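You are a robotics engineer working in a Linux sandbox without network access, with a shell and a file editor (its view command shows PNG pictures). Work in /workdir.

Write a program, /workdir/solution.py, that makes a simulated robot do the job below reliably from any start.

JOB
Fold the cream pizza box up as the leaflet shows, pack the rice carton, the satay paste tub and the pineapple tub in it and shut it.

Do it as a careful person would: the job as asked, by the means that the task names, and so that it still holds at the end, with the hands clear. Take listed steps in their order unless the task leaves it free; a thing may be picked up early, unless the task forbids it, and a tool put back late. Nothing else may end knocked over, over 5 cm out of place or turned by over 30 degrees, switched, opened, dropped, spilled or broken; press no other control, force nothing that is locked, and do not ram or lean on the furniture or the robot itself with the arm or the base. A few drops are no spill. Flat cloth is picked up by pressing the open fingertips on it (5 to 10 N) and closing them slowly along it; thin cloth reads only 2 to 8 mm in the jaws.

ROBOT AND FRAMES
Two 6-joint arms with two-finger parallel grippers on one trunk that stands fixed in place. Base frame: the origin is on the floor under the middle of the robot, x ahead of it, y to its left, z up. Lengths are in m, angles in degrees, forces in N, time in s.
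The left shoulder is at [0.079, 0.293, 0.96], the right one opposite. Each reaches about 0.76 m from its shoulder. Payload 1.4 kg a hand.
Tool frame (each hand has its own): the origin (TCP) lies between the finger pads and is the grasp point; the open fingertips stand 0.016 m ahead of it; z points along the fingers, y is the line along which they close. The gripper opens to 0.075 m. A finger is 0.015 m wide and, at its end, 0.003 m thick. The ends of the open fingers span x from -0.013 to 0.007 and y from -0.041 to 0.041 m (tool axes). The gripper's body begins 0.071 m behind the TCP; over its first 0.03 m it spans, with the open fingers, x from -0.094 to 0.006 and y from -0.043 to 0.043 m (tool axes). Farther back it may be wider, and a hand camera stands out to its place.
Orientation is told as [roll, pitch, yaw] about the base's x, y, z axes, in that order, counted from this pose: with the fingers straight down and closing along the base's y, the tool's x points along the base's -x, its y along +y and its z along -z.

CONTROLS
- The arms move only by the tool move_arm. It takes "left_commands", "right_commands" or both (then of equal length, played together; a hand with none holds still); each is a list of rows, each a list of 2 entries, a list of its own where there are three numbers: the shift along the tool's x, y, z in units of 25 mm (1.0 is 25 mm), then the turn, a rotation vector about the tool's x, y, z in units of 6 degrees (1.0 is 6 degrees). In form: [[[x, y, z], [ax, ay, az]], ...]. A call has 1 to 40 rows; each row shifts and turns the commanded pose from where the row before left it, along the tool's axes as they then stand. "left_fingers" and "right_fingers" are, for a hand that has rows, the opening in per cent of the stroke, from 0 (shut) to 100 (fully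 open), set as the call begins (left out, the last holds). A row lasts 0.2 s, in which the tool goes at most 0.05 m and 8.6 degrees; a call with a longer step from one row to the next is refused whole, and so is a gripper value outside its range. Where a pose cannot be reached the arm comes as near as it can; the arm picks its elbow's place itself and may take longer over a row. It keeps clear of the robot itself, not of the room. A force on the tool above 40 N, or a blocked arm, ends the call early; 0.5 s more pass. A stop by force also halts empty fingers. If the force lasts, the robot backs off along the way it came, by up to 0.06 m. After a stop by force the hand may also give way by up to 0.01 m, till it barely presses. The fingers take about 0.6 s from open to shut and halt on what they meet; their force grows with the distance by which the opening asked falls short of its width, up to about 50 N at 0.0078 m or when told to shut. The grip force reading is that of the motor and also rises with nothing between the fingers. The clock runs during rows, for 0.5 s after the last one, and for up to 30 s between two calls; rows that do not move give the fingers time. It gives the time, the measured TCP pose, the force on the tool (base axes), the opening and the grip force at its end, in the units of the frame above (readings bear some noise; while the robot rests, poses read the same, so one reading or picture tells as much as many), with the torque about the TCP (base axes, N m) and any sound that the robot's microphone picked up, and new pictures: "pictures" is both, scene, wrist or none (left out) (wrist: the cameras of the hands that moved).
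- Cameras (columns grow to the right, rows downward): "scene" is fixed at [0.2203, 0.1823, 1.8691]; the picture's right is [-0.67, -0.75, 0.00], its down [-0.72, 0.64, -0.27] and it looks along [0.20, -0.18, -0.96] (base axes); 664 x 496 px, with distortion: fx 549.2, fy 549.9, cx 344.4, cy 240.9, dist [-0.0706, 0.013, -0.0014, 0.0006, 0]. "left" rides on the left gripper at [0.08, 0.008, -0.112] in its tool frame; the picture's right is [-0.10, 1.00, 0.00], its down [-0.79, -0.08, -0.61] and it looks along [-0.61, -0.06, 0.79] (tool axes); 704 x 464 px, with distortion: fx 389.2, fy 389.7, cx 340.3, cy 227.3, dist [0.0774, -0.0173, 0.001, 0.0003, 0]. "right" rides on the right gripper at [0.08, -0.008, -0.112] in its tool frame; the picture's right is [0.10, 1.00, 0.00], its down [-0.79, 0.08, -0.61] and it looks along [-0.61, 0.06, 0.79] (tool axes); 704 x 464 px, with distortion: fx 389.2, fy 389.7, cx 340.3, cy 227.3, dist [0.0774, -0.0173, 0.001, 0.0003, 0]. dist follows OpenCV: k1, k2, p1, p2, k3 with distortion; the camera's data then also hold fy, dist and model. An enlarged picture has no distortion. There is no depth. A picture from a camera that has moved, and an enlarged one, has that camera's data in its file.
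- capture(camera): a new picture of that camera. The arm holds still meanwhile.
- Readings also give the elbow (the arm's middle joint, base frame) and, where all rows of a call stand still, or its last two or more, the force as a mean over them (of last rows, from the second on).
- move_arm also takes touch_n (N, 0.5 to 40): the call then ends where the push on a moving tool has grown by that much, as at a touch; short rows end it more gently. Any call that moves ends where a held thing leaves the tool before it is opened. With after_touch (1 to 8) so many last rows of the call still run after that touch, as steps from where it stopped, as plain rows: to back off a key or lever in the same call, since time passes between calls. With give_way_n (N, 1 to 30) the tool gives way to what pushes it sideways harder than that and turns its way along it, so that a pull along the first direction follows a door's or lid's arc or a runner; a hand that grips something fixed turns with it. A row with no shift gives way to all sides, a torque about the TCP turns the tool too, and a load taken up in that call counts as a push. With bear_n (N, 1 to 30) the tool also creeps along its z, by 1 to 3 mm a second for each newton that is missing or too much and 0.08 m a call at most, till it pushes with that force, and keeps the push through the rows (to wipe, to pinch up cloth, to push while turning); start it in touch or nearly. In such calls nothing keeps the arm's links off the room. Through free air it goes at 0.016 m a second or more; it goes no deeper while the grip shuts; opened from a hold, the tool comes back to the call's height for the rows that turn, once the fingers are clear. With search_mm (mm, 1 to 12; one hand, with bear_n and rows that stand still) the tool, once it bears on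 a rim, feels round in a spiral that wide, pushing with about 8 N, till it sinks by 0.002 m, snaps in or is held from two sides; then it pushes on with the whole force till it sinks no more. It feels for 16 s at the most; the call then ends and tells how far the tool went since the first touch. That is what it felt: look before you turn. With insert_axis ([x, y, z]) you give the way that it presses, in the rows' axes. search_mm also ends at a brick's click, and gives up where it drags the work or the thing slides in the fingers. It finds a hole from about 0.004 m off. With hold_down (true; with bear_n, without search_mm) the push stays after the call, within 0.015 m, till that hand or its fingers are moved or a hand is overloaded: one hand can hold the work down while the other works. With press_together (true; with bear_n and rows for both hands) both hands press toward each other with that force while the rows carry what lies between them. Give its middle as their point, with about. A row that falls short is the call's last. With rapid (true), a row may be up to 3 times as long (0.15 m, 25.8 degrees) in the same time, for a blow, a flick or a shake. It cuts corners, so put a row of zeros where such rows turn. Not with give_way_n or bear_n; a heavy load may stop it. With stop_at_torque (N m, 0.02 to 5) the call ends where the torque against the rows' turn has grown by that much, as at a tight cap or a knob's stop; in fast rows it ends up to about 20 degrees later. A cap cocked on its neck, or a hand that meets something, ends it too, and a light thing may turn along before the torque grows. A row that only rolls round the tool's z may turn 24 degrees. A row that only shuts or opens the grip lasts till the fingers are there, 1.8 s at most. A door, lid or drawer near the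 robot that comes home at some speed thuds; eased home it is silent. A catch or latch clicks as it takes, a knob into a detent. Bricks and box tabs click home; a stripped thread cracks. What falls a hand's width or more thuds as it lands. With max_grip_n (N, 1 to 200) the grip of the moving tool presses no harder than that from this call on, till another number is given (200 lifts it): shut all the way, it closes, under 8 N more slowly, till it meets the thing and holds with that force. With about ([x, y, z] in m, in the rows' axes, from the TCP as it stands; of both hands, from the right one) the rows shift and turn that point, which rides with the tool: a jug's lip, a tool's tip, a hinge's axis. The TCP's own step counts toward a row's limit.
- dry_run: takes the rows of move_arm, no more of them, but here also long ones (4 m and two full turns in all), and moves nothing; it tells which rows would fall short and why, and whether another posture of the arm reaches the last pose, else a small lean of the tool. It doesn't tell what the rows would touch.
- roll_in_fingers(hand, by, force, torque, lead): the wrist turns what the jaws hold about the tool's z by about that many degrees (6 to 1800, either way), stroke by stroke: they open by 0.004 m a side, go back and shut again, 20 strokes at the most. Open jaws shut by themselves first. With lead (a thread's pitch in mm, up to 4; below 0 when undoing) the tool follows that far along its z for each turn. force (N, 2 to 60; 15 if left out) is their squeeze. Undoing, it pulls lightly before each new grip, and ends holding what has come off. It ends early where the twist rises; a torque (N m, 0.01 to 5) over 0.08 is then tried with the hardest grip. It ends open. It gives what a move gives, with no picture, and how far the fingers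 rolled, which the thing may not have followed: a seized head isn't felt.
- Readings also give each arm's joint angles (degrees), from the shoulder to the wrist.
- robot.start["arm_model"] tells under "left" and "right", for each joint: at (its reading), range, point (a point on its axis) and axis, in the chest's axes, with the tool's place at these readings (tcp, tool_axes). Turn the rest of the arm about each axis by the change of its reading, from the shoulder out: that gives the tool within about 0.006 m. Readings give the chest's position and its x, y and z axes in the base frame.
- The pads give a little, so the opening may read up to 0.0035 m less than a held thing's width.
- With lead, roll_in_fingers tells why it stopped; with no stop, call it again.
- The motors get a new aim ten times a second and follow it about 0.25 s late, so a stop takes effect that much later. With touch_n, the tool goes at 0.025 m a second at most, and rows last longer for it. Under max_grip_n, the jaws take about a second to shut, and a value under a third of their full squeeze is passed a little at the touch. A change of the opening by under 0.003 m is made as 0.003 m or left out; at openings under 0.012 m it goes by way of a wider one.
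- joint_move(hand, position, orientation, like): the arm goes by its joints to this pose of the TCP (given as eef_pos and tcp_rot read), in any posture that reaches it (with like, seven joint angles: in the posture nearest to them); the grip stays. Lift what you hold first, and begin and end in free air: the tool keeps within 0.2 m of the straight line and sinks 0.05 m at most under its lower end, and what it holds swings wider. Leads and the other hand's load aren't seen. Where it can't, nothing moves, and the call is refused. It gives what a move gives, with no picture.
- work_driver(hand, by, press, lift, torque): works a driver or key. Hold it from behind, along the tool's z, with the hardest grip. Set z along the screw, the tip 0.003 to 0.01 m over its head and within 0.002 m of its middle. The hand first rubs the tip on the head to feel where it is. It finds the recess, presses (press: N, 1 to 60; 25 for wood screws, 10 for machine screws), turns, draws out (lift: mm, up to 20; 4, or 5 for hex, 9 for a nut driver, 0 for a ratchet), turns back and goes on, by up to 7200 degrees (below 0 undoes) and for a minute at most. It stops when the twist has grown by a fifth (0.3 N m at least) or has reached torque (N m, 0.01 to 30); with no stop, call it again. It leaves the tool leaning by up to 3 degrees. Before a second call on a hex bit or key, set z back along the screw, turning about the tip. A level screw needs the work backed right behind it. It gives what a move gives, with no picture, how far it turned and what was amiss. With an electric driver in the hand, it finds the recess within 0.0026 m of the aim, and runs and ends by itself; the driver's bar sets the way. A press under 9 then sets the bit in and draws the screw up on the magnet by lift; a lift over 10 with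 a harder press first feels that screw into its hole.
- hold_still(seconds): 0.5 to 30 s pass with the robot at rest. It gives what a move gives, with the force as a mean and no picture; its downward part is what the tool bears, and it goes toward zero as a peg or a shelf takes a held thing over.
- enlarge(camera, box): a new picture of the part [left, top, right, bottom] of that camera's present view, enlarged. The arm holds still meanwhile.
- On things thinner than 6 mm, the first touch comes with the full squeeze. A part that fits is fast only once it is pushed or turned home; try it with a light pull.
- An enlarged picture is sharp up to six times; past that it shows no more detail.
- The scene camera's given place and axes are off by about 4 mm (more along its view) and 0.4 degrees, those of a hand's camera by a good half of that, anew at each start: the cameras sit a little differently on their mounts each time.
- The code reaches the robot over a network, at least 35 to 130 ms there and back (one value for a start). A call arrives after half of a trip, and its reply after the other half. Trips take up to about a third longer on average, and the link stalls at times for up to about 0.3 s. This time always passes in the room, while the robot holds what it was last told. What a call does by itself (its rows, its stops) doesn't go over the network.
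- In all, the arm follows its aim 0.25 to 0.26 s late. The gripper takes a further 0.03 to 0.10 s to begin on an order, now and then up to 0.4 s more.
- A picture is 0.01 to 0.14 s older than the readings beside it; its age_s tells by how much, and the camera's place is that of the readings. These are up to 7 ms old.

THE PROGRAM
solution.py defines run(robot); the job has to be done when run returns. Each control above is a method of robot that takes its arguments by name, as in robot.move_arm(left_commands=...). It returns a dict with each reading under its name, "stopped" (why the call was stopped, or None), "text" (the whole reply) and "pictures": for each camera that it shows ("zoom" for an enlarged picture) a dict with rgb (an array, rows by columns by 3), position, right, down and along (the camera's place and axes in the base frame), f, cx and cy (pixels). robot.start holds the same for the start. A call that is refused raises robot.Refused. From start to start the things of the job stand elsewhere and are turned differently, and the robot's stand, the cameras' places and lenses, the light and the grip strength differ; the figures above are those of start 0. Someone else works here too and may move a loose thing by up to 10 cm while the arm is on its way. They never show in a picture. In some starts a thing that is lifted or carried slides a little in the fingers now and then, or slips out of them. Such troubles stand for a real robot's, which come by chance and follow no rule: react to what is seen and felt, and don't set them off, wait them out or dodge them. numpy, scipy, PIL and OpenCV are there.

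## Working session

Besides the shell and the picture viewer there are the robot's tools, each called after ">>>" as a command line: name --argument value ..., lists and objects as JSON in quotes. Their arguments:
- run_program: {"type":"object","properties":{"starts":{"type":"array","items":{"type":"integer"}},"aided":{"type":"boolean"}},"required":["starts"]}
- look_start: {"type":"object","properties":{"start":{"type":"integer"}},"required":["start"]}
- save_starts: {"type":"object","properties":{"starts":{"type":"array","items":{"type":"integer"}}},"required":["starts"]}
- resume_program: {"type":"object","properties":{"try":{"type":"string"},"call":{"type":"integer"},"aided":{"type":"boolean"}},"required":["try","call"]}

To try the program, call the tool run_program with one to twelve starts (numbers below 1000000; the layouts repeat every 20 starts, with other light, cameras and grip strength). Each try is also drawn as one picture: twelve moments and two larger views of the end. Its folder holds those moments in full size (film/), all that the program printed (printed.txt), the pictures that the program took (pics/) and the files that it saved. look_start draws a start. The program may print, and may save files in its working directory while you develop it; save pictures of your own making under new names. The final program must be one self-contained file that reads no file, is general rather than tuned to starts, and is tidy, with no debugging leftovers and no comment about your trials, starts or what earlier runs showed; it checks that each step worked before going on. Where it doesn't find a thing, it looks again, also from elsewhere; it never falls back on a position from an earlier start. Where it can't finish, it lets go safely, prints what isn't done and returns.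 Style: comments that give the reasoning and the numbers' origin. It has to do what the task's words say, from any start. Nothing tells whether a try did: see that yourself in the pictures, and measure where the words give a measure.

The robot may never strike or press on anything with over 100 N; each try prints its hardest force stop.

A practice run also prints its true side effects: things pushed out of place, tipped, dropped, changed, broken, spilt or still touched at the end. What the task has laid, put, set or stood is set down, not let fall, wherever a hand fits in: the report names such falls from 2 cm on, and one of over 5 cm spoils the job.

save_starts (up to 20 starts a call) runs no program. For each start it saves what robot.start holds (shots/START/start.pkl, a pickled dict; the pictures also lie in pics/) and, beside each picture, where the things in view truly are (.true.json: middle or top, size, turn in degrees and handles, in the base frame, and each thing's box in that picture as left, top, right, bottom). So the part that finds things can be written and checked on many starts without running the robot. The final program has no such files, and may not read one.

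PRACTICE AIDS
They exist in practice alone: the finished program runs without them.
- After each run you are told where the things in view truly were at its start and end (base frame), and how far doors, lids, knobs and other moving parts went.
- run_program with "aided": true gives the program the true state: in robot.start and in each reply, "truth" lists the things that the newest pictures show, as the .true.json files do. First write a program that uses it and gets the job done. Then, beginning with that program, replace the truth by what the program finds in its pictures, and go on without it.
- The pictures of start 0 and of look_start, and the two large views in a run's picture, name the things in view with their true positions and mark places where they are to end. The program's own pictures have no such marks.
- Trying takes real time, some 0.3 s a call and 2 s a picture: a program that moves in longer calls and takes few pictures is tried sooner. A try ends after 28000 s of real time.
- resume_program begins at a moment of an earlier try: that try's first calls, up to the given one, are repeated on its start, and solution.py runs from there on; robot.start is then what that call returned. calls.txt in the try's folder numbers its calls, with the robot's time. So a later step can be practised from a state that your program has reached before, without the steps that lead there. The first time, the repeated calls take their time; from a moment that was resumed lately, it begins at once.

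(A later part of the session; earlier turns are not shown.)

```bash
cd /workdir && cat src/c_arm.py src/g_route.py
```

```text
# ---------------------------------------------------------------------------------------------------- the arms

STROKE = 0.075              # the gripper's full opening, m
YIELD = 0.0006              # m/N by which a loaded fingertip trails even its reading, as the hand's camera shows
FARTHEST = 0.105            # m; a command that lies 0.11 m from the arm is taken for a blockage
NO_FORCE = np.zeros(3)


class Aim:
    """A true pose of the tool, and the force with which its point tip is to push there."""

    def __init__(self, p, R, force=NO_FORCE, tip=TIP):
        self.p, self.R, self.force, self.tip = p, R, force, tip

    @classmethod
    def at(cls, point, R, force=NO_FORCE, tip=TIP):
        """The pose that puts tip at this point."""
        return cls(point - apply(R, tip), R, force, tip)

    @property
    def point(self):
        return self.p + apply(self.R, self.tip)

    def off(self, shift=0.0, force=NO_FORCE):
        """The same posture, shifted, with another force (none if left out)."""
        return Aim(self.p + shift, self.R, force, self.tip)

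    def back(self, distance):
        """Drawn back along the fingers."""
        return self.off(-self.R[..., 2] * distance)


def bend(q, side, errors):
    """True minus read joint angles: a zero error for each joint, and a sag in step with the hand's weight on it."""
    return errors[:6] + errors[6:12] * Posture(side, q).torques(-10 * UP, A([-0.044, 0, -0.1]))


def line(start, end, step, swing=8.3):
    """Poses from start (left out) to end, at most step and swing apart."""
    (p, R), (q, Q) = start, end
    w = turned(R, Q)
    n = int(max(norm(q - p) / step, norm(w) / swing)) + 1
    return [(p + (q - p) * k / n, R @ turn(w * k / n)) for k in range(1, n + 1)]


class Arm:
    """One arm, led in true coordinates. It has no force sensor, but its joints are springs of known stiffness, so a
    push is made by commanding a pose beyond the contact."""

    def __init__(self, rig, name):
        self.rig, self.name, self.side = rig, name, SIDE[name]
        self.errors = np.zeros(18)      # see bend(); the last six are those of the camera's mount
        self.trim = np.zeros(6)         # what the joints' friction asks for at present
        self.command, self.in_step = self.read_pose(), False
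        self.aim, self.busy = Aim(*self.command), False     # busy: it holds something and has to stay
        self.used, self.shunned = [], []    # postures in which it has begun this try of a step, and failed tries

    @property
    def other(self):
        return self.rig.right if self is self.rig.left else self.rig.left

    def read(self, what):
        return np.asarray(self.rig.reply[f'{self.name}_{what}'])

    def read_pose(self):
        return self.read('eef_pos'), Rotation.from_euler('xyz', self.read('tcp_rot'), degrees=True).as_matrix() @ DOWN

    def joints(self):
        """The true joint angles."""
        q = ik(self.side, *self.read_pose())[0]
        return q + bend(q, self.side, self.errors)

    def now(self):
        posture = Posture(self.side, self.joints())
        return Aim(posture.p, posture.R, tip=self.aim.tip)

    def bodies(self):
        """Capsules of the arm as it stands and as it is commanded: move_arm keeps clear of both."""
        q = A([self.joints(), ik(self.side, *self.command)[0]])
        return Posture(self.side, q).capsules(self.read('finger_gap'))

    def as_read(self, q):
        return q - bend(q, self.side, self.errors)

    def order(self, aim):
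        """The pose to command for an aim."""
        q = ik(self.side, aim.p, aim.R)[0]
        q = self.as_read(q) + self.trim + Posture(self.side, q).pull(aim.force, aim.tip)
        posture = Posture(self.side, np.clip(q, Q_MIN - 1.5, Q_MAX + 1.5))
        return posture.p, posture.R

    def move(self, *aims, opening=None, step=0.03, rest=0, **options):
        self.rig.move({self: aims}, {} if opening is None else {self: opening}, step, rest, **options)

    def push(self, aim, **options):
        """A move against card. Card that yields between the fingers is told as a lost hold and ends the call; that is
        no mishap here, so the call is made again."""
        for _ in range(4):
            try:
                return self.move(aim, **options)
            except LostHold:
                if self.other.busy:
                    self.other.move(self.other.aim, step=0.02)

    def grip(self, opening, aim=None, rest=3, **options):
        """Sets the fingers and returns the opening reached."""
        self.push(aim or self.aim, opening=opening, step=0.01, rest=rest, **options)
        return float(self.read('finger_gap'))

    def settle(self, rounds=2, within=0.0008):
        """In free air: takes out what friction has left between the aim and the arm."""
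        for _ in range(rounds):
            now = self.now()
            if norm(now.point - self.aim.point) < within and norm(turned(now.R, self.aim.R)) < 0.7:
                break
            self.trim = np.clip(self.trim + 0.8 * (ik(self.side, self.aim.p, self.aim.R)[0] - self.joints()), -2, 2)
            self.move(self.aim)

    def catch_up(self, most):
        """Advances the next command by what the tip lacks to its aim, as long as the push stays under most (N).
        Returns what it lacks."""
        aim = self.aim
        q = ik(self.side, aim.p, aim.R)[0]
        posture, trim = Posture(self.side, q), self.trim + 0.7 * (q - self.joints())
        torques = STIFFNESS * np.radians(trim + posture.pull(aim.force, aim.tip))
        if norm(np.linalg.solve(posture.J.T, torques)[:3]) < max(most, norm(aim.force) + 3):
            self.trim = trim
        return norm(self.now().point - aim.point)

    def lead(self, aims, within=0.003, tries=3, most=14.0, stuck=1.0):
        """Through aims against a resistance that is only roughly known, till the tip lacks more than stuck to one.
        Returns what it lacks at the last."""
        resting = self.trim
        for aim in aims:
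            aim = aim.off(aim.force * YIELD, aim.force)
            for _ in range(tries):
                while norm(self.order(aim)[0] - self.read('eef_pos')) > FARTHEST and norm(self.trim) > 0.5:
                    self.trim = 0.9 * self.trim
                self.push(aim, step=0.02)
                lack = self.catch_up(most)
                if lack < within:
                    break
            if lack > stuck:
                break
        self.trim = resting
        return lack

    def get_in_step(self):
        """Rows are relative, so the commanded pose has to be known exactly; joint_move sets it outright."""
        self.command = p, R = self.read_pose()
        q = np.insert(ik(self.side, p, R)[0], 2, 0)
        rot = Rotation.from_matrix(R @ DOWN).as_euler('xyz', degrees=True)
        with suppress(self.rig.robot.Refused):      # too near the robot's body: it is tried again on the next way
            self.rig.reply = self.rig.robot.joint_move(hand=self.name, position=p.tolist(), orientation=rot.tolist(),
                                                       like=q.tolist())
            self.in_step = True


class Rig:
    """The robot: both arms, the last reply and what the microphone has heard."""

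    def __init__(self, robot):
        self.robot, self.reply, self.clicks = robot, robot.start, 0
        self.left, self.right = self.arms = Arm(self, 'left'), Arm(self, 'right')

    def move(self, ways, openings, step=0.03, rest=0, **options):
        """Leads one arm or both through their aims, and lets rest more rows pass there."""
        poses = {}
        for arm, aims in ways.items():
            poses[arm] = [arm.command]
            for aim in aims:
                poses[arm] += line(poses[arm][-1], arm.order(aim), step)
            arm.aim = aims[-1]
        for arm, opening in openings.items():
            options[arm.name + '_fingers'] = float(np.clip(opening / STROKE * 100, 0, 100))
        count = max(len(p) for p in poses.values()) - 1 + rest
        for first in range(0, count, 40):
            self._play({arm: (p + p[-1:] * count)[first + 1:min(first + 40, count) + 1] for arm, p in poses.items()},
                       options)

    def _play(self, poses, options):
        rows = {arm.name + '_commands': [[((q - p) @ R / 0.025).tolist(), (turned(R, Q) / 6).tolist()]
                                         for (p, R), (q, Q) in zip([arm.command] + way, way)]
                for arm, way in poses.items()}
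        try:
            self.reply = self.robot.move_arm(**rows, **options)
        except self.robot.Refused as refusal:
            raise Setback(str(refusal)) from refusal
        text, stopped = self.reply['text'], self.reply['stopped']
        self.clicks += sum(row.count('click') for row in text.splitlines() if row.startswith('heard'))
        for arm, way in poses.items():
            arm.command = way[-1]
            arm.in_step &= arm.name + ' hand out of reach' not in text
        if stopped:     # a stop takes the push off both arms
            for arm in self.arms:
                arm.command, arm.in_step = arm.read_pose(), False
            raise (LostHold if 'left the tool' in stopped else Setback)(stopped)
        for way, angle in re.findall(r'short by ([\d.]+) m and ([\d.]+) degrees', text):
            if float(way) > 0.005 or float(angle) > 4:      # less than that is within the joints' give
                raise OutOfReach('an arm fell short of its way')

    def wait(self, seconds):
        self.reply = self.robot.hold_still(seconds=seconds)



# ------------------------------------------------------------------------------------------ ways through the air

ROOMY = 0.03                # m kept from everything on a fast move: the arm trails and sags by a centimetre or two
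PACE = A([6, 6, 7, 7.5, 7.5, 7.5])      # about how far each joint turns in a row, degrees
NO_LOAD = np.zeros((0, 3))


class Space:
    """What one arm has to keep clear of, with its fingers at this opening and these points (tool frame) in them."""

    def __init__(self, arm, room, card, opening, load=NO_LOAD):
        self.arm, self.room, self.opening, self.load = arm, room, opening, load
        self.other = arm.other.bodies()
        self.card = cKDTree(card)

    def measure(self, q):
        """At each posture, the clearance from the room, the other arm and the robot's body (which move_arm guards
        itself, so that half of the margin will do), and the beads that stand for the arm."""
        posture = Posture(self.arm.side, q)
        capsules = posture.capsules(self.opening)
        points = np.concatenate([beads(capsules), posture.p[:, None] + self.load @ np.swapaxes(posture.R, 1, 2)], 1)
        gap = np.min([self.room.gap(points), points[..., 2] - TABLE - CARD / 1000,
                      self.card.query(points, distance_upper_bound=0.1)[0]], 0)
        gap = (gap - np.r_[BEAD_RADIUS, np.zeros(len(self.load))]).min(1)
        body = 2 * body_gap(Posture(self.arm.side, self.arm.as_read(q)).capsules(self.opening))
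        sound = abs(ik(self.arm.side, posture.p, posture.R)[0] - q).max(1) < 1      # not folded back over the shoulder
        return np.c_[gap, arms_gap(capsules[:, None], self.other).min(1), np.where(sound, body, -1)], points

    def standoff(self, aim, opening):
        """For a hand close to the card: a pose above or behind it where its fingers may change from this opening to
        the way's and where the way may begin or end. None if it is clear as it is."""
        z = aim.R[:, 2]
        distances = np.arange(0, 0.09, 0.01)
        p = aim.p + A([UP, -z, unit(UP - z)])[:, None] * col(distances)
        card = self.card.data[norm(self.card.data - aim.p) < 0.25]
        gaps = A([hand_gap(p, aim.R, gap, card) for gap in np.linspace(opening, self.opening, 3)])
        q, margin = ik(self.arm.side, p, aim.R + 0 * col(p))
        others = self.measure(q.reshape(-1, 6))[0][:, 1:].min(1).reshape(margin.shape)
        free = np.all([v >= min(v[0, 0], most) - 0.002 for v, most in ((gaps[0], 0.008), (others, 0.015))], 0) & (margin > 1)
        worth = np.minimum(gaps.min(0), ROOMY) - 0.1 * distances - ~np.logical_and.accumulate(free, 1)
        best = np.unravel_index(worth.argmax(), worth.shape)
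        return Aim(p[best], aim.R) if best[1] else None

    def route(self, start, goal, rng):
        """Corners of the quickest clear way in joint space, or None. Near its ends it may be as tight as they are."""
        ends = A([start, goal])
        end_gaps, end_points = self.measure(ends)

        def clear(q):
            gaps, points = self.measure(q)
            away = norm(points[:, None] - end_points).max(-1)
            return (gaps > np.minimum((end_gaps - 0.003 + 0.15 * col(away)).min(1), ROOMY)).all(1)

        at = Posture(self.arm.side, ends)
        near = [at.p + UP * up - at.R[..., 2] * back for up, back in ((0.05, 0), (0.11, 0), (0, 0.06), (0.05, 0.06))]
        near, margin = ik(self.arm.side, np.vstack(near), np.tile(at.R, (4, 1, 1)))
        spread = rng.normal(size=(150, 6)) * [25, 20, 25, 25, 20, 30] * rng.random((150, 1)) * 1.5
        loose = np.clip(start + (goal - start) * rng.random((150, 1)) + [0, -8, -4, 8, 0, 0] + spread,
                        Q_MIN + 5, Q_MAX - 5)
        loose = loose[Posture(self.arm.side, loose).R[:, 2, 2] < (-0.7 if len(self.load) else -0.2)]
        nodes = np.vstack([near[margin > 0], loose])
        nodes = np.vstack([ends, nodes[clear(nodes)][:45]])
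        cost, checked = (abs(nodes[:, None] - nodes) / PACE).max(-1) + 1.5, set()
        for _ in range(250):
            total, before = dijkstra(cost, indices=1, return_predecessors=True)
            if np.isinf(total[0]):
                break
            path = [0]
            while path[-1] != 1:
                path.append(before[path[-1]])
            for i, j in zip(path, path[1:]):
                if (i, j) not in checked and not clear(np.linspace(nodes[i], nodes[j], int(cost[i, j] * 2.5))).all():
                    cost[i, j] = cost[j, i] = np.inf
                    break
                checked.add((i, j))
            else:
                return nodes[path]
        return None


def paced(side, corners):
    """Aims along these corners, each a little less than a row's limit (50 mm, 8.6 degrees) from the last."""
    aims = []
    for a, b in zip(corners, corners[1:]):
        fine = Posture(side, np.linspace(a, b, 60))
        swing = np.degrees(Rotation.from_matrix(np.swapaxes(fine.R[:-1], 1, 2) @ fine.R[1:]).magnitude())
        rows = np.r_[0, np.maximum(norm(np.diff(fine.p, axis=0)) / 0.044, swing / 7.8).cumsum()]
        share = np.interp(np.linspace(0, rows[-1], int(rows[-1]) + 2)[1:], rows, np.linspace(0, 1, 60))
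        taken = Posture(side, a + (b - a) * col(share))
        aims += map(Aim, taken.p, taken.R)
    return aims


WORKPLACE = Frame(0.39, 0.08, 0)       # about where the work is done


def rest_aim(side, eye):
    """High and out to the arm's own side, as far as it takes to leave the scene camera a free view of the work."""
    swings = np.arange(30, 111, 10) * side
    p, R = shoulder(side) + 0.22 * heading(swings) + 0.03 * UP, turn(UP, swings) @ turn(Y, -15) @ DOWN
    a, b = np.moveaxis(Posture(side, ik(side, p, R)[0]).capsules(STROKE)[:, None], -2, 0)
    hidden = (segment_gap(a, b, Box(WORKPLACE).cloud()[::40, None], eye) < CAPSULE_RADIUS + 0.02).any(-1)
    best = hidden.mean(1).round(1).argmin()
    return Aim(p[best], R[best])
```

```bash
cd /workdir && cat src/h_bench.py src/i_ways.py
```

```text
# ------------------------------------------------------------------------------------------ moving and looking

class Bench:
    """The robot with all that it knows: the room, the box and its own errors."""

    def __init__(self, robot):
        self.rig, self.room, self.box = Rig(robot), Room(), None
        self.left, self.right = self.arms = self.rig.arms
        self.rng = np.random.default_rng(0)
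        self.scene, self.scene_errors = Camera.told(robot.start['pictures']['scene']), np.zeros(6)
        self.rests = {arm: rest_aim(arm.side, self.scene.position) for arm in self.arms}
        self.tints, self.sightings, self.guesses = {}, [], []
        self.grip = self.held_at = self.carrier = None      # how and where the tray is held; the arm with a thing in it
        self.mounts = {arm: carried(Camera.told(robot.start['pictures'][arm.name]), arm.read_pose(),
                                    (np.zeros(3), np.eye(3))) for arm in self.arms}
        self.fingers = {arm: mount.cover(hand_solids(np.zeros(3), np.eye(3), STROKE), 10)
                        for arm, mount in self.mounts.items()}

    def card(self):
        """Where card stands up, or may do so as far as is known."""
        return np.vstack([NO_LOAD] + [box.raised() for box in [self.box] + self.guesses if box])

    def go(self, arm, aim, opening, load=NO_LOAD):
        """Takes an arm through the air to an aim, and checks that it has arrived. A fast arm cuts corners, so the
        pieces close to the card are straight and slow."""
        arm.trim = np.zeros(6)
        space = Space(arm, self.room, self.card(), opening, load)
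        start, end = (None if len(load) else space.standoff(*at) for at in
                      ((arm.now(), arm.read('finger_gap')), (aim, opening)))
        if start:
            arm.move(start, step=0.02)
        for last_try in (False, True):
            if not arm.in_step:
                arm.get_in_step()
            over = end or aim
            corners = self.route(arm, ik(arm.side, over.p, over.R)[0], opening, load)
            try:
                arm.move(*paced(arm.side, corners)[:-1], over, opening=None if len(load) else opening, step=0.049)
                now = arm.now()
                if norm(now.p - over.p) < 0.02 and norm(turned(now.R, over.R)) < 5:
                    break
                arm.in_step = False
                raise OutOfReach(f'the {arm.name} arm has not arrived')
            except OutOfReach:
                if last_try:
                    raise
        if end:
            arm.move(aim, step=0.02)

    def make_room(self, way):
        """Sends the other arm to rest if it is idle and near any posture of this way."""
        other = way.arm.other
        if not other.busy and arms_gap(way.bodies[:, :, None], other.bodies()).min() < ROOMY:
            with self.staying(way.arm):
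                self.rest(other)

    def approach(self, way):
        way.arm.used.append(ik(way.arm.side, way.aims[0].p, way.aims[0].R)[0])
        self.make_room(way)
        self.go(way.arm, way.hover, way.opening)

    def route(self, arm, goal, opening, load):
        """A clear way for an arm; the other one, if idle and in the way, is sent to rest."""
        for last_try in (arm.other.busy, True):
            space = Space(arm, self.room, self.card(), opening, load)
            if last_try or arms_gap(Posture(arm.side, goal).capsules(opening), space.other).min() > ROOMY:
                corners = space.route(np.clip(arm.joints(), Q_MIN, Q_MAX), goal, self.rng)
                if corners is not None:
                    return corners
            if last_try:
                raise OutOfReach(f'no clear way for the {arm.name} arm')
            with self.staying(arm):
                self.rest(arm.other)

    def rest(self, arm):
        self.go(arm, self.rests[arm], STROKE)

    @staticmethod
    @contextmanager
    def staying(arm):
        was, arm.busy = arm.busy, True
        try:
            yield
        finally:
            arm.busy = was

    def take(self, arm=None, of=None):
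        """A picture from an arm's camera, or from the scene camera, enlarged to the points of."""
        name, robot = arm.name if arm else 'scene', self.rig.robot
        if of is None:
            picture = robot.capture(camera=name)['pictures'][name]
        else:
            pixels, size = self.scene.nudged(self.scene_errors).project(of), self.scene.size
            half = size * min(((np.ptp(pixels, axis=0) + 40) / size).max(), 1) / 2
            middle = np.clip((pixels.min(0) + pixels.max(0)) / 2, half, size - half)
            part = np.r_[middle - half, middle + half].astype(int).tolist()
            picture = robot.enlarge(camera=name, box=part)['pictures']['zoom']
        shot, solids = Shot(picture, arm), [TRUNK]
        for each in self.arms:
            posture, gap = Posture(each.side, each.joints()), each.read('finger_gap')
            solids += hand_solids(posture.p, posture.R, gap, 1 if each is arm else len(PALM))
            solids += [(ends[:, None] + radius * block(*[(-1, 1)] * 3)).reshape(-1, 3) for ends, radius, link in
                       zip(posture.capsules(gap), CAPSULE_RADIUS, CAPSULE_LINK) if link != 3 and each is not arm]
        view = View(shot.camera(arm.errors if arm else self.scene_errors), solids, self.tints.get(name))
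        view.shot, self.tints[name] = shot, view.tint
        return view

    def viewpoints(self, arm, points, reach=(0.2, 0.4), height=0.0):
        """Clear postures from which the arm's camera sees the points; how well (to 1); where the camera then is."""
        a, b, c, d, e, f = self.rng.random((6, 2500))
        mount, steep = self.mounts[arm], col(35 + 53 * a)
        sight = heading(360 * b) * cosd(steep) - UP * sind(steep)
        eye = points.mean(0) - sight * col(np.interp(c, (0, 1), reach))
        # The fingers hide the picture's lower part, so the middle of the points is put above that of the picture.
        R = axes(sight, heading(360 * d)) @ turn(np.c_[-22 * e, 30 * f - 15, 0 * e]) @ mount.R.T
        p = eye - R @ mount.position
        q, margin = ik(arm.side, p, R)
        keep = (margin > 8) & (p[:, 2] > TABLE + height) & (R[:, 2, 2] < -0.3)
        p, R, q, eye = p[keep], R[keep], q[keep], eye[keep]
        keep = Space(arm, self.room, self.card(), STROKE).measure(q)[0].min(1) > ROOMY + 0.005
        p, R, q, eye = p[keep], R[keep], q[keep], eye[keep]
        points = points[::len(points) // 60 + 1]
        pixels, rays = mount.project((points - p[:, None]) @ R), points - eye[:, None]
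        column, row = np.moveaxis(np.clip(pixels.astype(int), 0, mount.size - 1), -1, 0)
        seen = mount.sees(pixels, 15) & ~self.fingers[arm][row, column] & (unit(rays)[..., 2] < -0.4)
        if self.box:
            seen &= ~self.box.hides(eye[:, None], points + 0 * rays)
        return q, (seen * np.minimum(0.28 / norm(rays), 1)).mean(1), eye

    def visit(self, arm, q):
        posture = Posture(arm.side, q)
        self.go(arm, Aim(posture.p, posture.R), STROKE)
        return self.take(arm)

    def glance(self, arm, points, unlike=(), **options):
        """A picture of the points from a good place close by, not in the scene camera's way nor like these views."""
        q, worth, eye = self.viewpoints(arm, points, **options)
        if not len(q):
            return self.take(arm)
        middle, arm_beads = points.mean(0), beads(Posture(arm.side, q).capsules(STROKE))
        in_the_way = segment_gap(arm_beads, arm_beads, middle, self.scene.position).min(1)
        worth = worth - 0.008 * (abs(q - arm.joints()) / PACE).max(1) - 1.5 * np.maximum(0.14 - in_the_way, 0)
        for view in unlike:
            worth -= 0.5 * np.maximum(1 - norm(unit(eye - middle) - unit(view.camera.position - middle)) / 0.7, 0)
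        for best in np.argsort(-worth)[:3]:
            with suppress(OutOfReach):
                return self.visit(arm, q[best])
        return self.take(arm)

    def tour(self, arm, points, count):
        """Pictures of the points from postures as unlike each other as may be."""
        q, worth, _ = self.viewpoints(arm, points, (0.22, 0.5), 0.11)
        good = np.argsort(-worth)[:max(30, (worth > 0.6 * worth.max(initial=0)).sum())]
        chosen = list(good[:1])
        while 0 < len(chosen) < count:
            unlike = norm((q[good, None] - q[chosen]) / [30, 30, 30, 30, 25, 70]).min(1)
            chosen.append(good[np.argmax(unlike * worth[good])])
        views = []
        while chosen:
            chosen.sort(key=lambda k: -(abs(q[k] - arm.joints()) / PACE).max())
            with suppress(OutOfReach):
                views.append(self.visit(arm, q[chosen.pop()]))
        return views

    def find_blank(self):
        """Searches the table for the flat blank: with the scene camera, and with the hands' if that leaves doubt."""
        for arm in sorted(self.arms, key=lambda arm: -arm.side * arm.command[0][1]):
            self.rest(arm)
        views = [self.take()]
        for arm in (self.left, self.right, self.left, None):
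            box, score = seek_box(views, Box(WORKPLACE), 180, 0.45)
            if score > 0.6 or not arm:      # a blank in full view scores 0.8, other light things under 0.5
                break
            area = WORKPLACE.at(block((-100, 0, 100), 80 + 120 * arm.side + A([-120, 0, 120]), (0,)))
            views.append(self.glance(arm, area, views[1:], reach=(0.35, 0.5), height=0.15))
        self.box = blank_in(views[0], box)

    def calibrate(self, count, rough):
        """Both arms tour the flat blank; the errors are then fitted to these and all earlier sightings of it."""
        rim = np.vstack([self.box.at(name, flat[~crease]) for name, (flat, _, crease) in EDGES.items()])
        for arm in self.arms:
            self.rest(arm)
        views = [self.take(of=rim)]
        for arm in self.arms:
            views += self.tour(arm, rim, count)
            self.rest(arm)
        views.append(self.take(of=rim))
        before, after = (blank_in(view, seek_box([view], self.box, 21, 0.12)[0]) for view in (views[0], views[-1]))
        if norm(before.cloud() - after.cloud()).max() > 0.005:
            raise Setback('the blank was moved while it was being measured')
        for first in (rough, False):
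            found = [(view.shot, self.box.frame, sight_blank(view, self.box, first)) for view in views]
            found = [(shot, frame, *sight) for shot, frame, sight in found if sight]
            if min(sum(sighting[0].arm is arm for sighting in found) for arm in self.arms) < count / 2:
                raise Setback('the hands do not see the blank where it was thought to be')
            errors, frames = fit_errors(self.rig, self.sightings + found)
            self.box = Box(frames[-1])
            for view in views:
                view.camera = view.shot.camera(errors[view.shot.arm])
        self.left.errors, self.right.errors, self.scene_errors = errors[self.left], errors[self.right], errors[None]
        self.sightings += found
        return views

    def find_room(self, views):
        """Surveys the room in these views and in more from the right hand, and notes where the things stand."""
        views.append(self.take())
        for attempt in range(4):
            missing = self.room.survey(views, self.box)
            if attempt and not missing:
                break
            area = (self.room.board or Frame(0.42, -0.2, 0)).at(block((-70, 0, 70), (-120, -60, 0, 60, 120), (30,)))
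            views.append(self.glance(self.right, area, views[-1:]))
        else:
            raise GiveUp('finding the ' + ' and the '.join(missing))
        views = [views[-1], self.take(of=self.room.board.at(block((-120, 120), (-170, 170), (0,))))]
        for item in self.room.items:
            if not any(self.spot(item, view, self.room.board, 0.2) for view in views[::-1]):
                self.find(item)

    def footing(self, frame):
        """The height of what a thing at this place stands on."""
        if block_gap(frame.origin + 0.001 * UP, self.room.board, BOARD_SIZE) < 0:
            return TABLE + BOARD_SIZE[2]
        return TABLE + CARD / 1000 * (abs(self.box.frame.local(frame.origin)[:2]).max() < 85)

    def spot(self, item, view, near, within):
        """Looks for a thing in a view, and notes its place if it is seen."""
        others = [other for other in self.room.items if other.frame and other is not item]
        for reach in (within, 0.015):       # what it stands on is known only once it has been found
            foot = self.footing(near)
            score, near = item.seek(view, near.origin, reach, foot, others)
        if score > 0.5:     # a label scores 0.7 to 0.95
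            item.frame, item.foot = near, foot
        return score > 0.5

    def find(self, item):
        """Searches all round the board and the box for a thing, with the scene camera and then with the hands'."""
        item.frame, places = None, [self.room.board, self.box.frame]
        middle = Frame(*np.mean([place.origin[:2] for place in places], 0), 0)
        for arm in self.arms:
            self.rest(arm)
        view = self.take(of=middle.at(block((-250, 250), (-330, 330), (0,))))
        if self.spot(item, view, middle, 0.4):
            return
        for arm, place in zip((self.right, self.right, self.right, self.left), places + [middle, self.box.frame]):
            area = place.at(block((-120, 0, 120), (-120, 0, 120), (30,)))
            if self.spot(item, self.glance(arm, area, reach=(0.28, 0.45)), place, 0.25):
                return
        raise GiveUp('finding the ' + item.name)

    def confirm(self, arm):
        """Checks, just before a hand comes down, that the box still is where it was seen."""
        if not self.grip:
            seen = self.track([self.take(arm), self.take(of=self.box.cloud())], self.box, None)
            if norm(seen.cloud(['base']) - self.box.cloud(['base'])).max() > 0.007:
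                self.box = seen
                raise Moved('the box has been moved')

    def views_of(self, box, names):
        """Pictures of the named panels: two from the hands that are free, and the scene camera's."""
        points = np.vstack([box.at(name, EDGES[name][0]) for name in names])
        free, views = [arm for arm in self.arms if not arm.busy], []
        free.sort(key=lambda arm: -arm.now().point[2])
        for arm in (free * 2)[:2]:
            views.append(self.glance(arm, points, views))
        return views + [self.take(of=box.cloud())]

    def track(self, views, box, doubts):
        """The box as these views have it. With doubts None, only its place is in question."""
        ranges = [{name: (low, high) for name, (low, _, high) in doubt.items()} for doubt in doubts or ()]
        best, far = fit_box(views, box, ranges), box if self.grip else seek_box(views, box, 30, 0.13)[0]
        if norm(far.cloud() - best.cloud()).max() > 0.008 and not self.grip:
            other = fit_box(views, far, ranges)
            best = other if agreement(views, other) > max(agreement(views, best) + 0.04, 0.45) else best
        return best if doubts is None else mended(views, best)

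    def look(self, *doubts):
        """Measures the box anew. A doubt gives, for a crease that has just been bent or for two in a row, the least,
        the expected and the greatest angle."""
        low, self.box, high = (self.box.bent({name: angles[k] for doubt in doubts for name, angles in doubt.items()})
                               for k in range(3))
        self.guesses = [low, high]
        names = [member for doubt in doubts for member in family(next(iter(doubt)))]
        for least in (0.5, 0.45, 0.35):     # a true fit scores 0.55 to 0.95, a false one under 0.3
            views = self.views_of(self.box, names + ['side-', 'side+', 'front', 'back'] if names else CREASES)
            seen = self.track(views, self.box, doubts)
            if agreement(views, seen) > least:
                self.box, self.guesses = seen, []
                return
            self.search()
        raise GiveUp('finding the box')

    def search(self):
        """Finds the box roughly, anywhere near and however folded, in the scene camera's picture."""
        for arm in self.arms:
            if not arm.busy:
                with suppress(OutOfReach):
                    self.rest(arm)
        far = self.box if self.grip else seek_box([self.take()], self.box, 45, 0.2)[0]
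        views = [self.take(of=np.vstack([self.box.cloud(), far.cloud()]))]
        seen = max((mended(views, fit_box(views, box, [])) for box in (self.box, far)),
                   key=lambda box: agreement(views, box))
        if agreement(views, seen) > 0.4:
            self.box = seen

    def look_afresh(self):
        self.search()
        self.look()


# ------------------------------------------------------------------------------------ choosing hands and postures
# Each step says where a fingertip has to go and how hard it has to push. Which hand does it, and how that hand is
# turned, is chosen among some thousand candidates, since two hands at one small box leave little room.

def upright_hands(frame, leans, towards, spins, places=(0,)):
    """Tool axes with the camera's side toward spin, leaned toward a direction; with the lean and place of each."""
    lean, toward, spin, place = grid(leans, towards, spins, places)
    keep = (lean > 0) | (toward == towards[0])
    lean, toward, spin, place = lean[keep], toward[keep] + frame.place[2], spin[keep] + frame.place[2], place[keep]
    return turn(heading(toward + 90), lean) @ axes(-UP, heading(spin)), lean, place.astype(int)


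class Pads:
    """Candidate postures in which one finger's pad faces along the level direction d.

    tilt: how far the fingers point along d; lean: how far the hand leans aside, camera low; place: a free number.
    """

    def __init__(self, d, opening, tilts, leans, places=(0,), sides=(-1, 1)):
        self.tilt, self.lean, side, self.place = grid(tilts, leans, sides, places)
        z, x = d * col(sind(self.tilt)) - UP * col(cosd(self.tilt)), col(side) * np.cross(UP, d)
        c, s = col(cosd(self.lean)), col(sind(self.lean))
        self.R = axes(z * c - x * s, x * c + z * s)
        self.tip = np.c_[0.005 * np.sign(self.lean), -np.sign(self.R[:, :, 1] @ d) * opening / 2, 0.015 + 0 * side]


class Way:
    """One arm's part in a step: it comes through the air to hover, works through the aims and ends at exit."""

    def __init__(self, arm, opening, aims, cost, bodies, number):
        self.arm, self.opening, self.cost, self.bodies, self.number = arm, opening, cost, bodies, number
        self.hover, *self.aims, self.exit = aims


class Ways:
    """Of the candidates (first axis) for leading the tool point tip through points (second axis), those that the arm
    can go, cheapest first.

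    It begins at enter from the first point, and ends at leave[1] from point number leave[0]. card: points of the
    box that the hand has to keep clear of, except within spare of the tip. but: an item that it may touch.
    """

    def __init__(self, arm, room, R, tip, points, forces, cost, opening=0.0, enter=0.03 * UP, leave=(0, 0.03 * UP),
                 card=NO_LOAD, spare=0.0, clear=0.003, but=None):
        shape = len(R), points.shape[-2], 3
        rows = np.r_[0, :shape[1], leave[0]]
        R = np.broadcast_to(R if R.ndim == 4 else R[:, None], shape + (3,))[:, rows]
        tip, points, forces = (np.broadcast_to(v, shape)[:, rows] for v in (tip[..., None, :], points, forces))
        points[:, 0] += enter
        points[:, -1] += leave[1]
        forces[:, [0, -1]] = 0
        p = points - apply(R, tip)
        q, margin = ik(arm.side, p, R)
        low = (p[..., 2:] + R[..., 2, :] @ HAND_CORNERS.T).min((1, 2)) - TABLE
        i = np.flatnonzero((margin.min(1) > 5) & (low > 0.012))
        posture = Posture(arm.side, q[i])
        pushed = arm.as_read(q[i]) + posture.pull(forces[i], tip[i])
        beyond = Posture(arm.side, pushed)
        margin = np.minimum(margin[i], np.minimum(pushed - Q_MIN, Q_MAX - pushed).min(-1) + 3).min(1)
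        offset = norm(beyond.p - p[i]).max(1)
        bodies = np.stack([posture.capsules(opening), beyond.capsules(opening)], 1)
        tight = body_gap(bodies).min((1, 2))
        cost = (cost + np.zeros(len(p)))[i] + 0.3 * np.maximum(15 - margin, 0) + 30 * offset + \
            250 * np.maximum(0.015 - tight, 0) + sum(3 * (abs(q[i, 1] - old).max(1) < 15) for old in arm.shunned)
        k = np.flatnonzero((margin > 5) & (offset < FARTHEST) & (tight > 0.003))
        k = k[np.argsort(cost[k])][:1200]
        k = k[(room.gap(beads(bodies[k, 0]), but) - BEAD_RADIUS).min((1, 2)) > 0.004]
        for part in np.array_split(card[np.argsort(-card[:, 2])], len(card) // 150 + 1):
            for j in range(1, shape[1] + 1):
                at = i[k], j
                k = k[hand_gap(p[at], R[at], opening, part, tip[at], spare) > clear]
        self.arm, self.opening, self.cost, self.bodies, self.numbers = arm, opening, cost[k], bodies[k], i[k]
        self.poses = [v[i[k]] for v in (p, R, forces, tip)]

    def __getitem__(self, k):
        aims = [Aim(*v) for v in zip(*(v[k] for v in self.poses))]
        return Way(self.arm, self.opening, aims, self.cost[k], self.bodies[k], self.numbers[k])


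def pair(options, together=False):
    """The cheapest two ways, one for each arm, that keep apart: by 12 mm if possible.

    The second arm stands at its one aim while the first works, unless they move together.
    """
    best, found = 40, None
    for first, second in options:
        last = first.bodies.shape[2] - 1
        rows = sorted(range(last + 1), key=lambda j: j not in (last - 1, last // 2))
        checks = [(kind, j, j if together else 1) for j in rows for kind in (0, 1)] + [(0, last, -1)]
        for w, own in enumerate(first.cost[:20]):
            left, gap = np.arange(len(second.cost)), np.ones(len(second.cost))
            for kind, j, k in checks + [(None,) * 3]:
                cost = own + second.cost[left] + 1000 * np.maximum(0.012 - gap, 0)
                keep = (cost < best) & (gap > 0.002)
                left, gap, cost = left[keep], gap[keep], cost[keep]
                if not len(left):
                    break
                if kind is None:
                    best, found = cost.min(), (first[w], second[left[cost.argmin()]])
                    found[0].cost = best
                else:
                    gap = np.minimum(gap, arms_gap(second.bodies[left, kind, k], first.bodies[w, kind, j]))
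    if not found:
        raise NoWay('the two hands find no room')
    return found


def cheapest(*options):
    options = [ways for ways in options if len(ways.cost)]
    if not options:
        raise NoWay('no posture reaches')
    return min(options, key=lambda ways: ways.cost[0])[0]


def holds(arm, room, frame, spots, force, card, leans=(0, 15, 30, 45)):
    """Ways to hold the box down with shut fingertips at one of the spots: x, y (mm) and a cost."""
    R, lean, place = upright_hands(frame, leans, range(0, 360, 45), range(0, 360, 30), range(len(spots)))
    x, y, cost = A(spots, float)[place].T
    return Ways(arm, room, R, TIP, frame.at(np.c_[x, y, CARD + 0 * x])[:, None], force, cost + 0.02 * lean,
                card=thinned(card[card[:, 2] > TABLE + 0.005], 0.006), clear=0.005)


@contextmanager
def held_down(bench, hold):
    """One hand presses the box on the table for as long as the other works."""
    arm, aim = hold.arm, hold.aims[0]
    bench.approach(hold)
    bench.confirm(arm)
    arm.move(aim.off(0.008 * UP))
    arm.settle()
    arm.move(aim.off(), aim.off(force=-5 * UP), step=0.004)
    arm.move(aim, step=0.01)
    with bench.staying(arm):
        yield
    arm.move(aim.off(force=-2 * UP), hold.exit, step=0.012)


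def catch_edge(bench, way, out, flat):
    """Sets a fingertip down beside a cut edge, on the table if the card lies flat, and brings its pad to bear on it."""
    arm, aim, down = way.arm, way.aims[0], -2.0 * UP * flat
    bench.approach(way)
    beside = out * ((way.hover.p - aim.p) @ out)
    arm.move(aim.off(beside + 0.008 * UP))
    arm.settle()
    arm.move(aim.off(beside), aim.off(beside, down), step=0.003)
    arm.move(aim.off(force=aim.force + down), step=0.004)


def ease_back(way, to, out):
    """Lets the card spring back slowly as far as aim number to, and leaves it sideways."""
    aims = [aim.off(force=aim.force / 2) for aim in way.aims[:to:-1]]
    way.arm.move(*aims, way.aims[to].off(AWAY * out), way.exit, step=0.02)


BESIDE, AWAY = 0.009, 0.018     # m from an edge at which a finger comes down and goes up: over twice the aiming error
LEANS = (0, 15, 30, 42)
```

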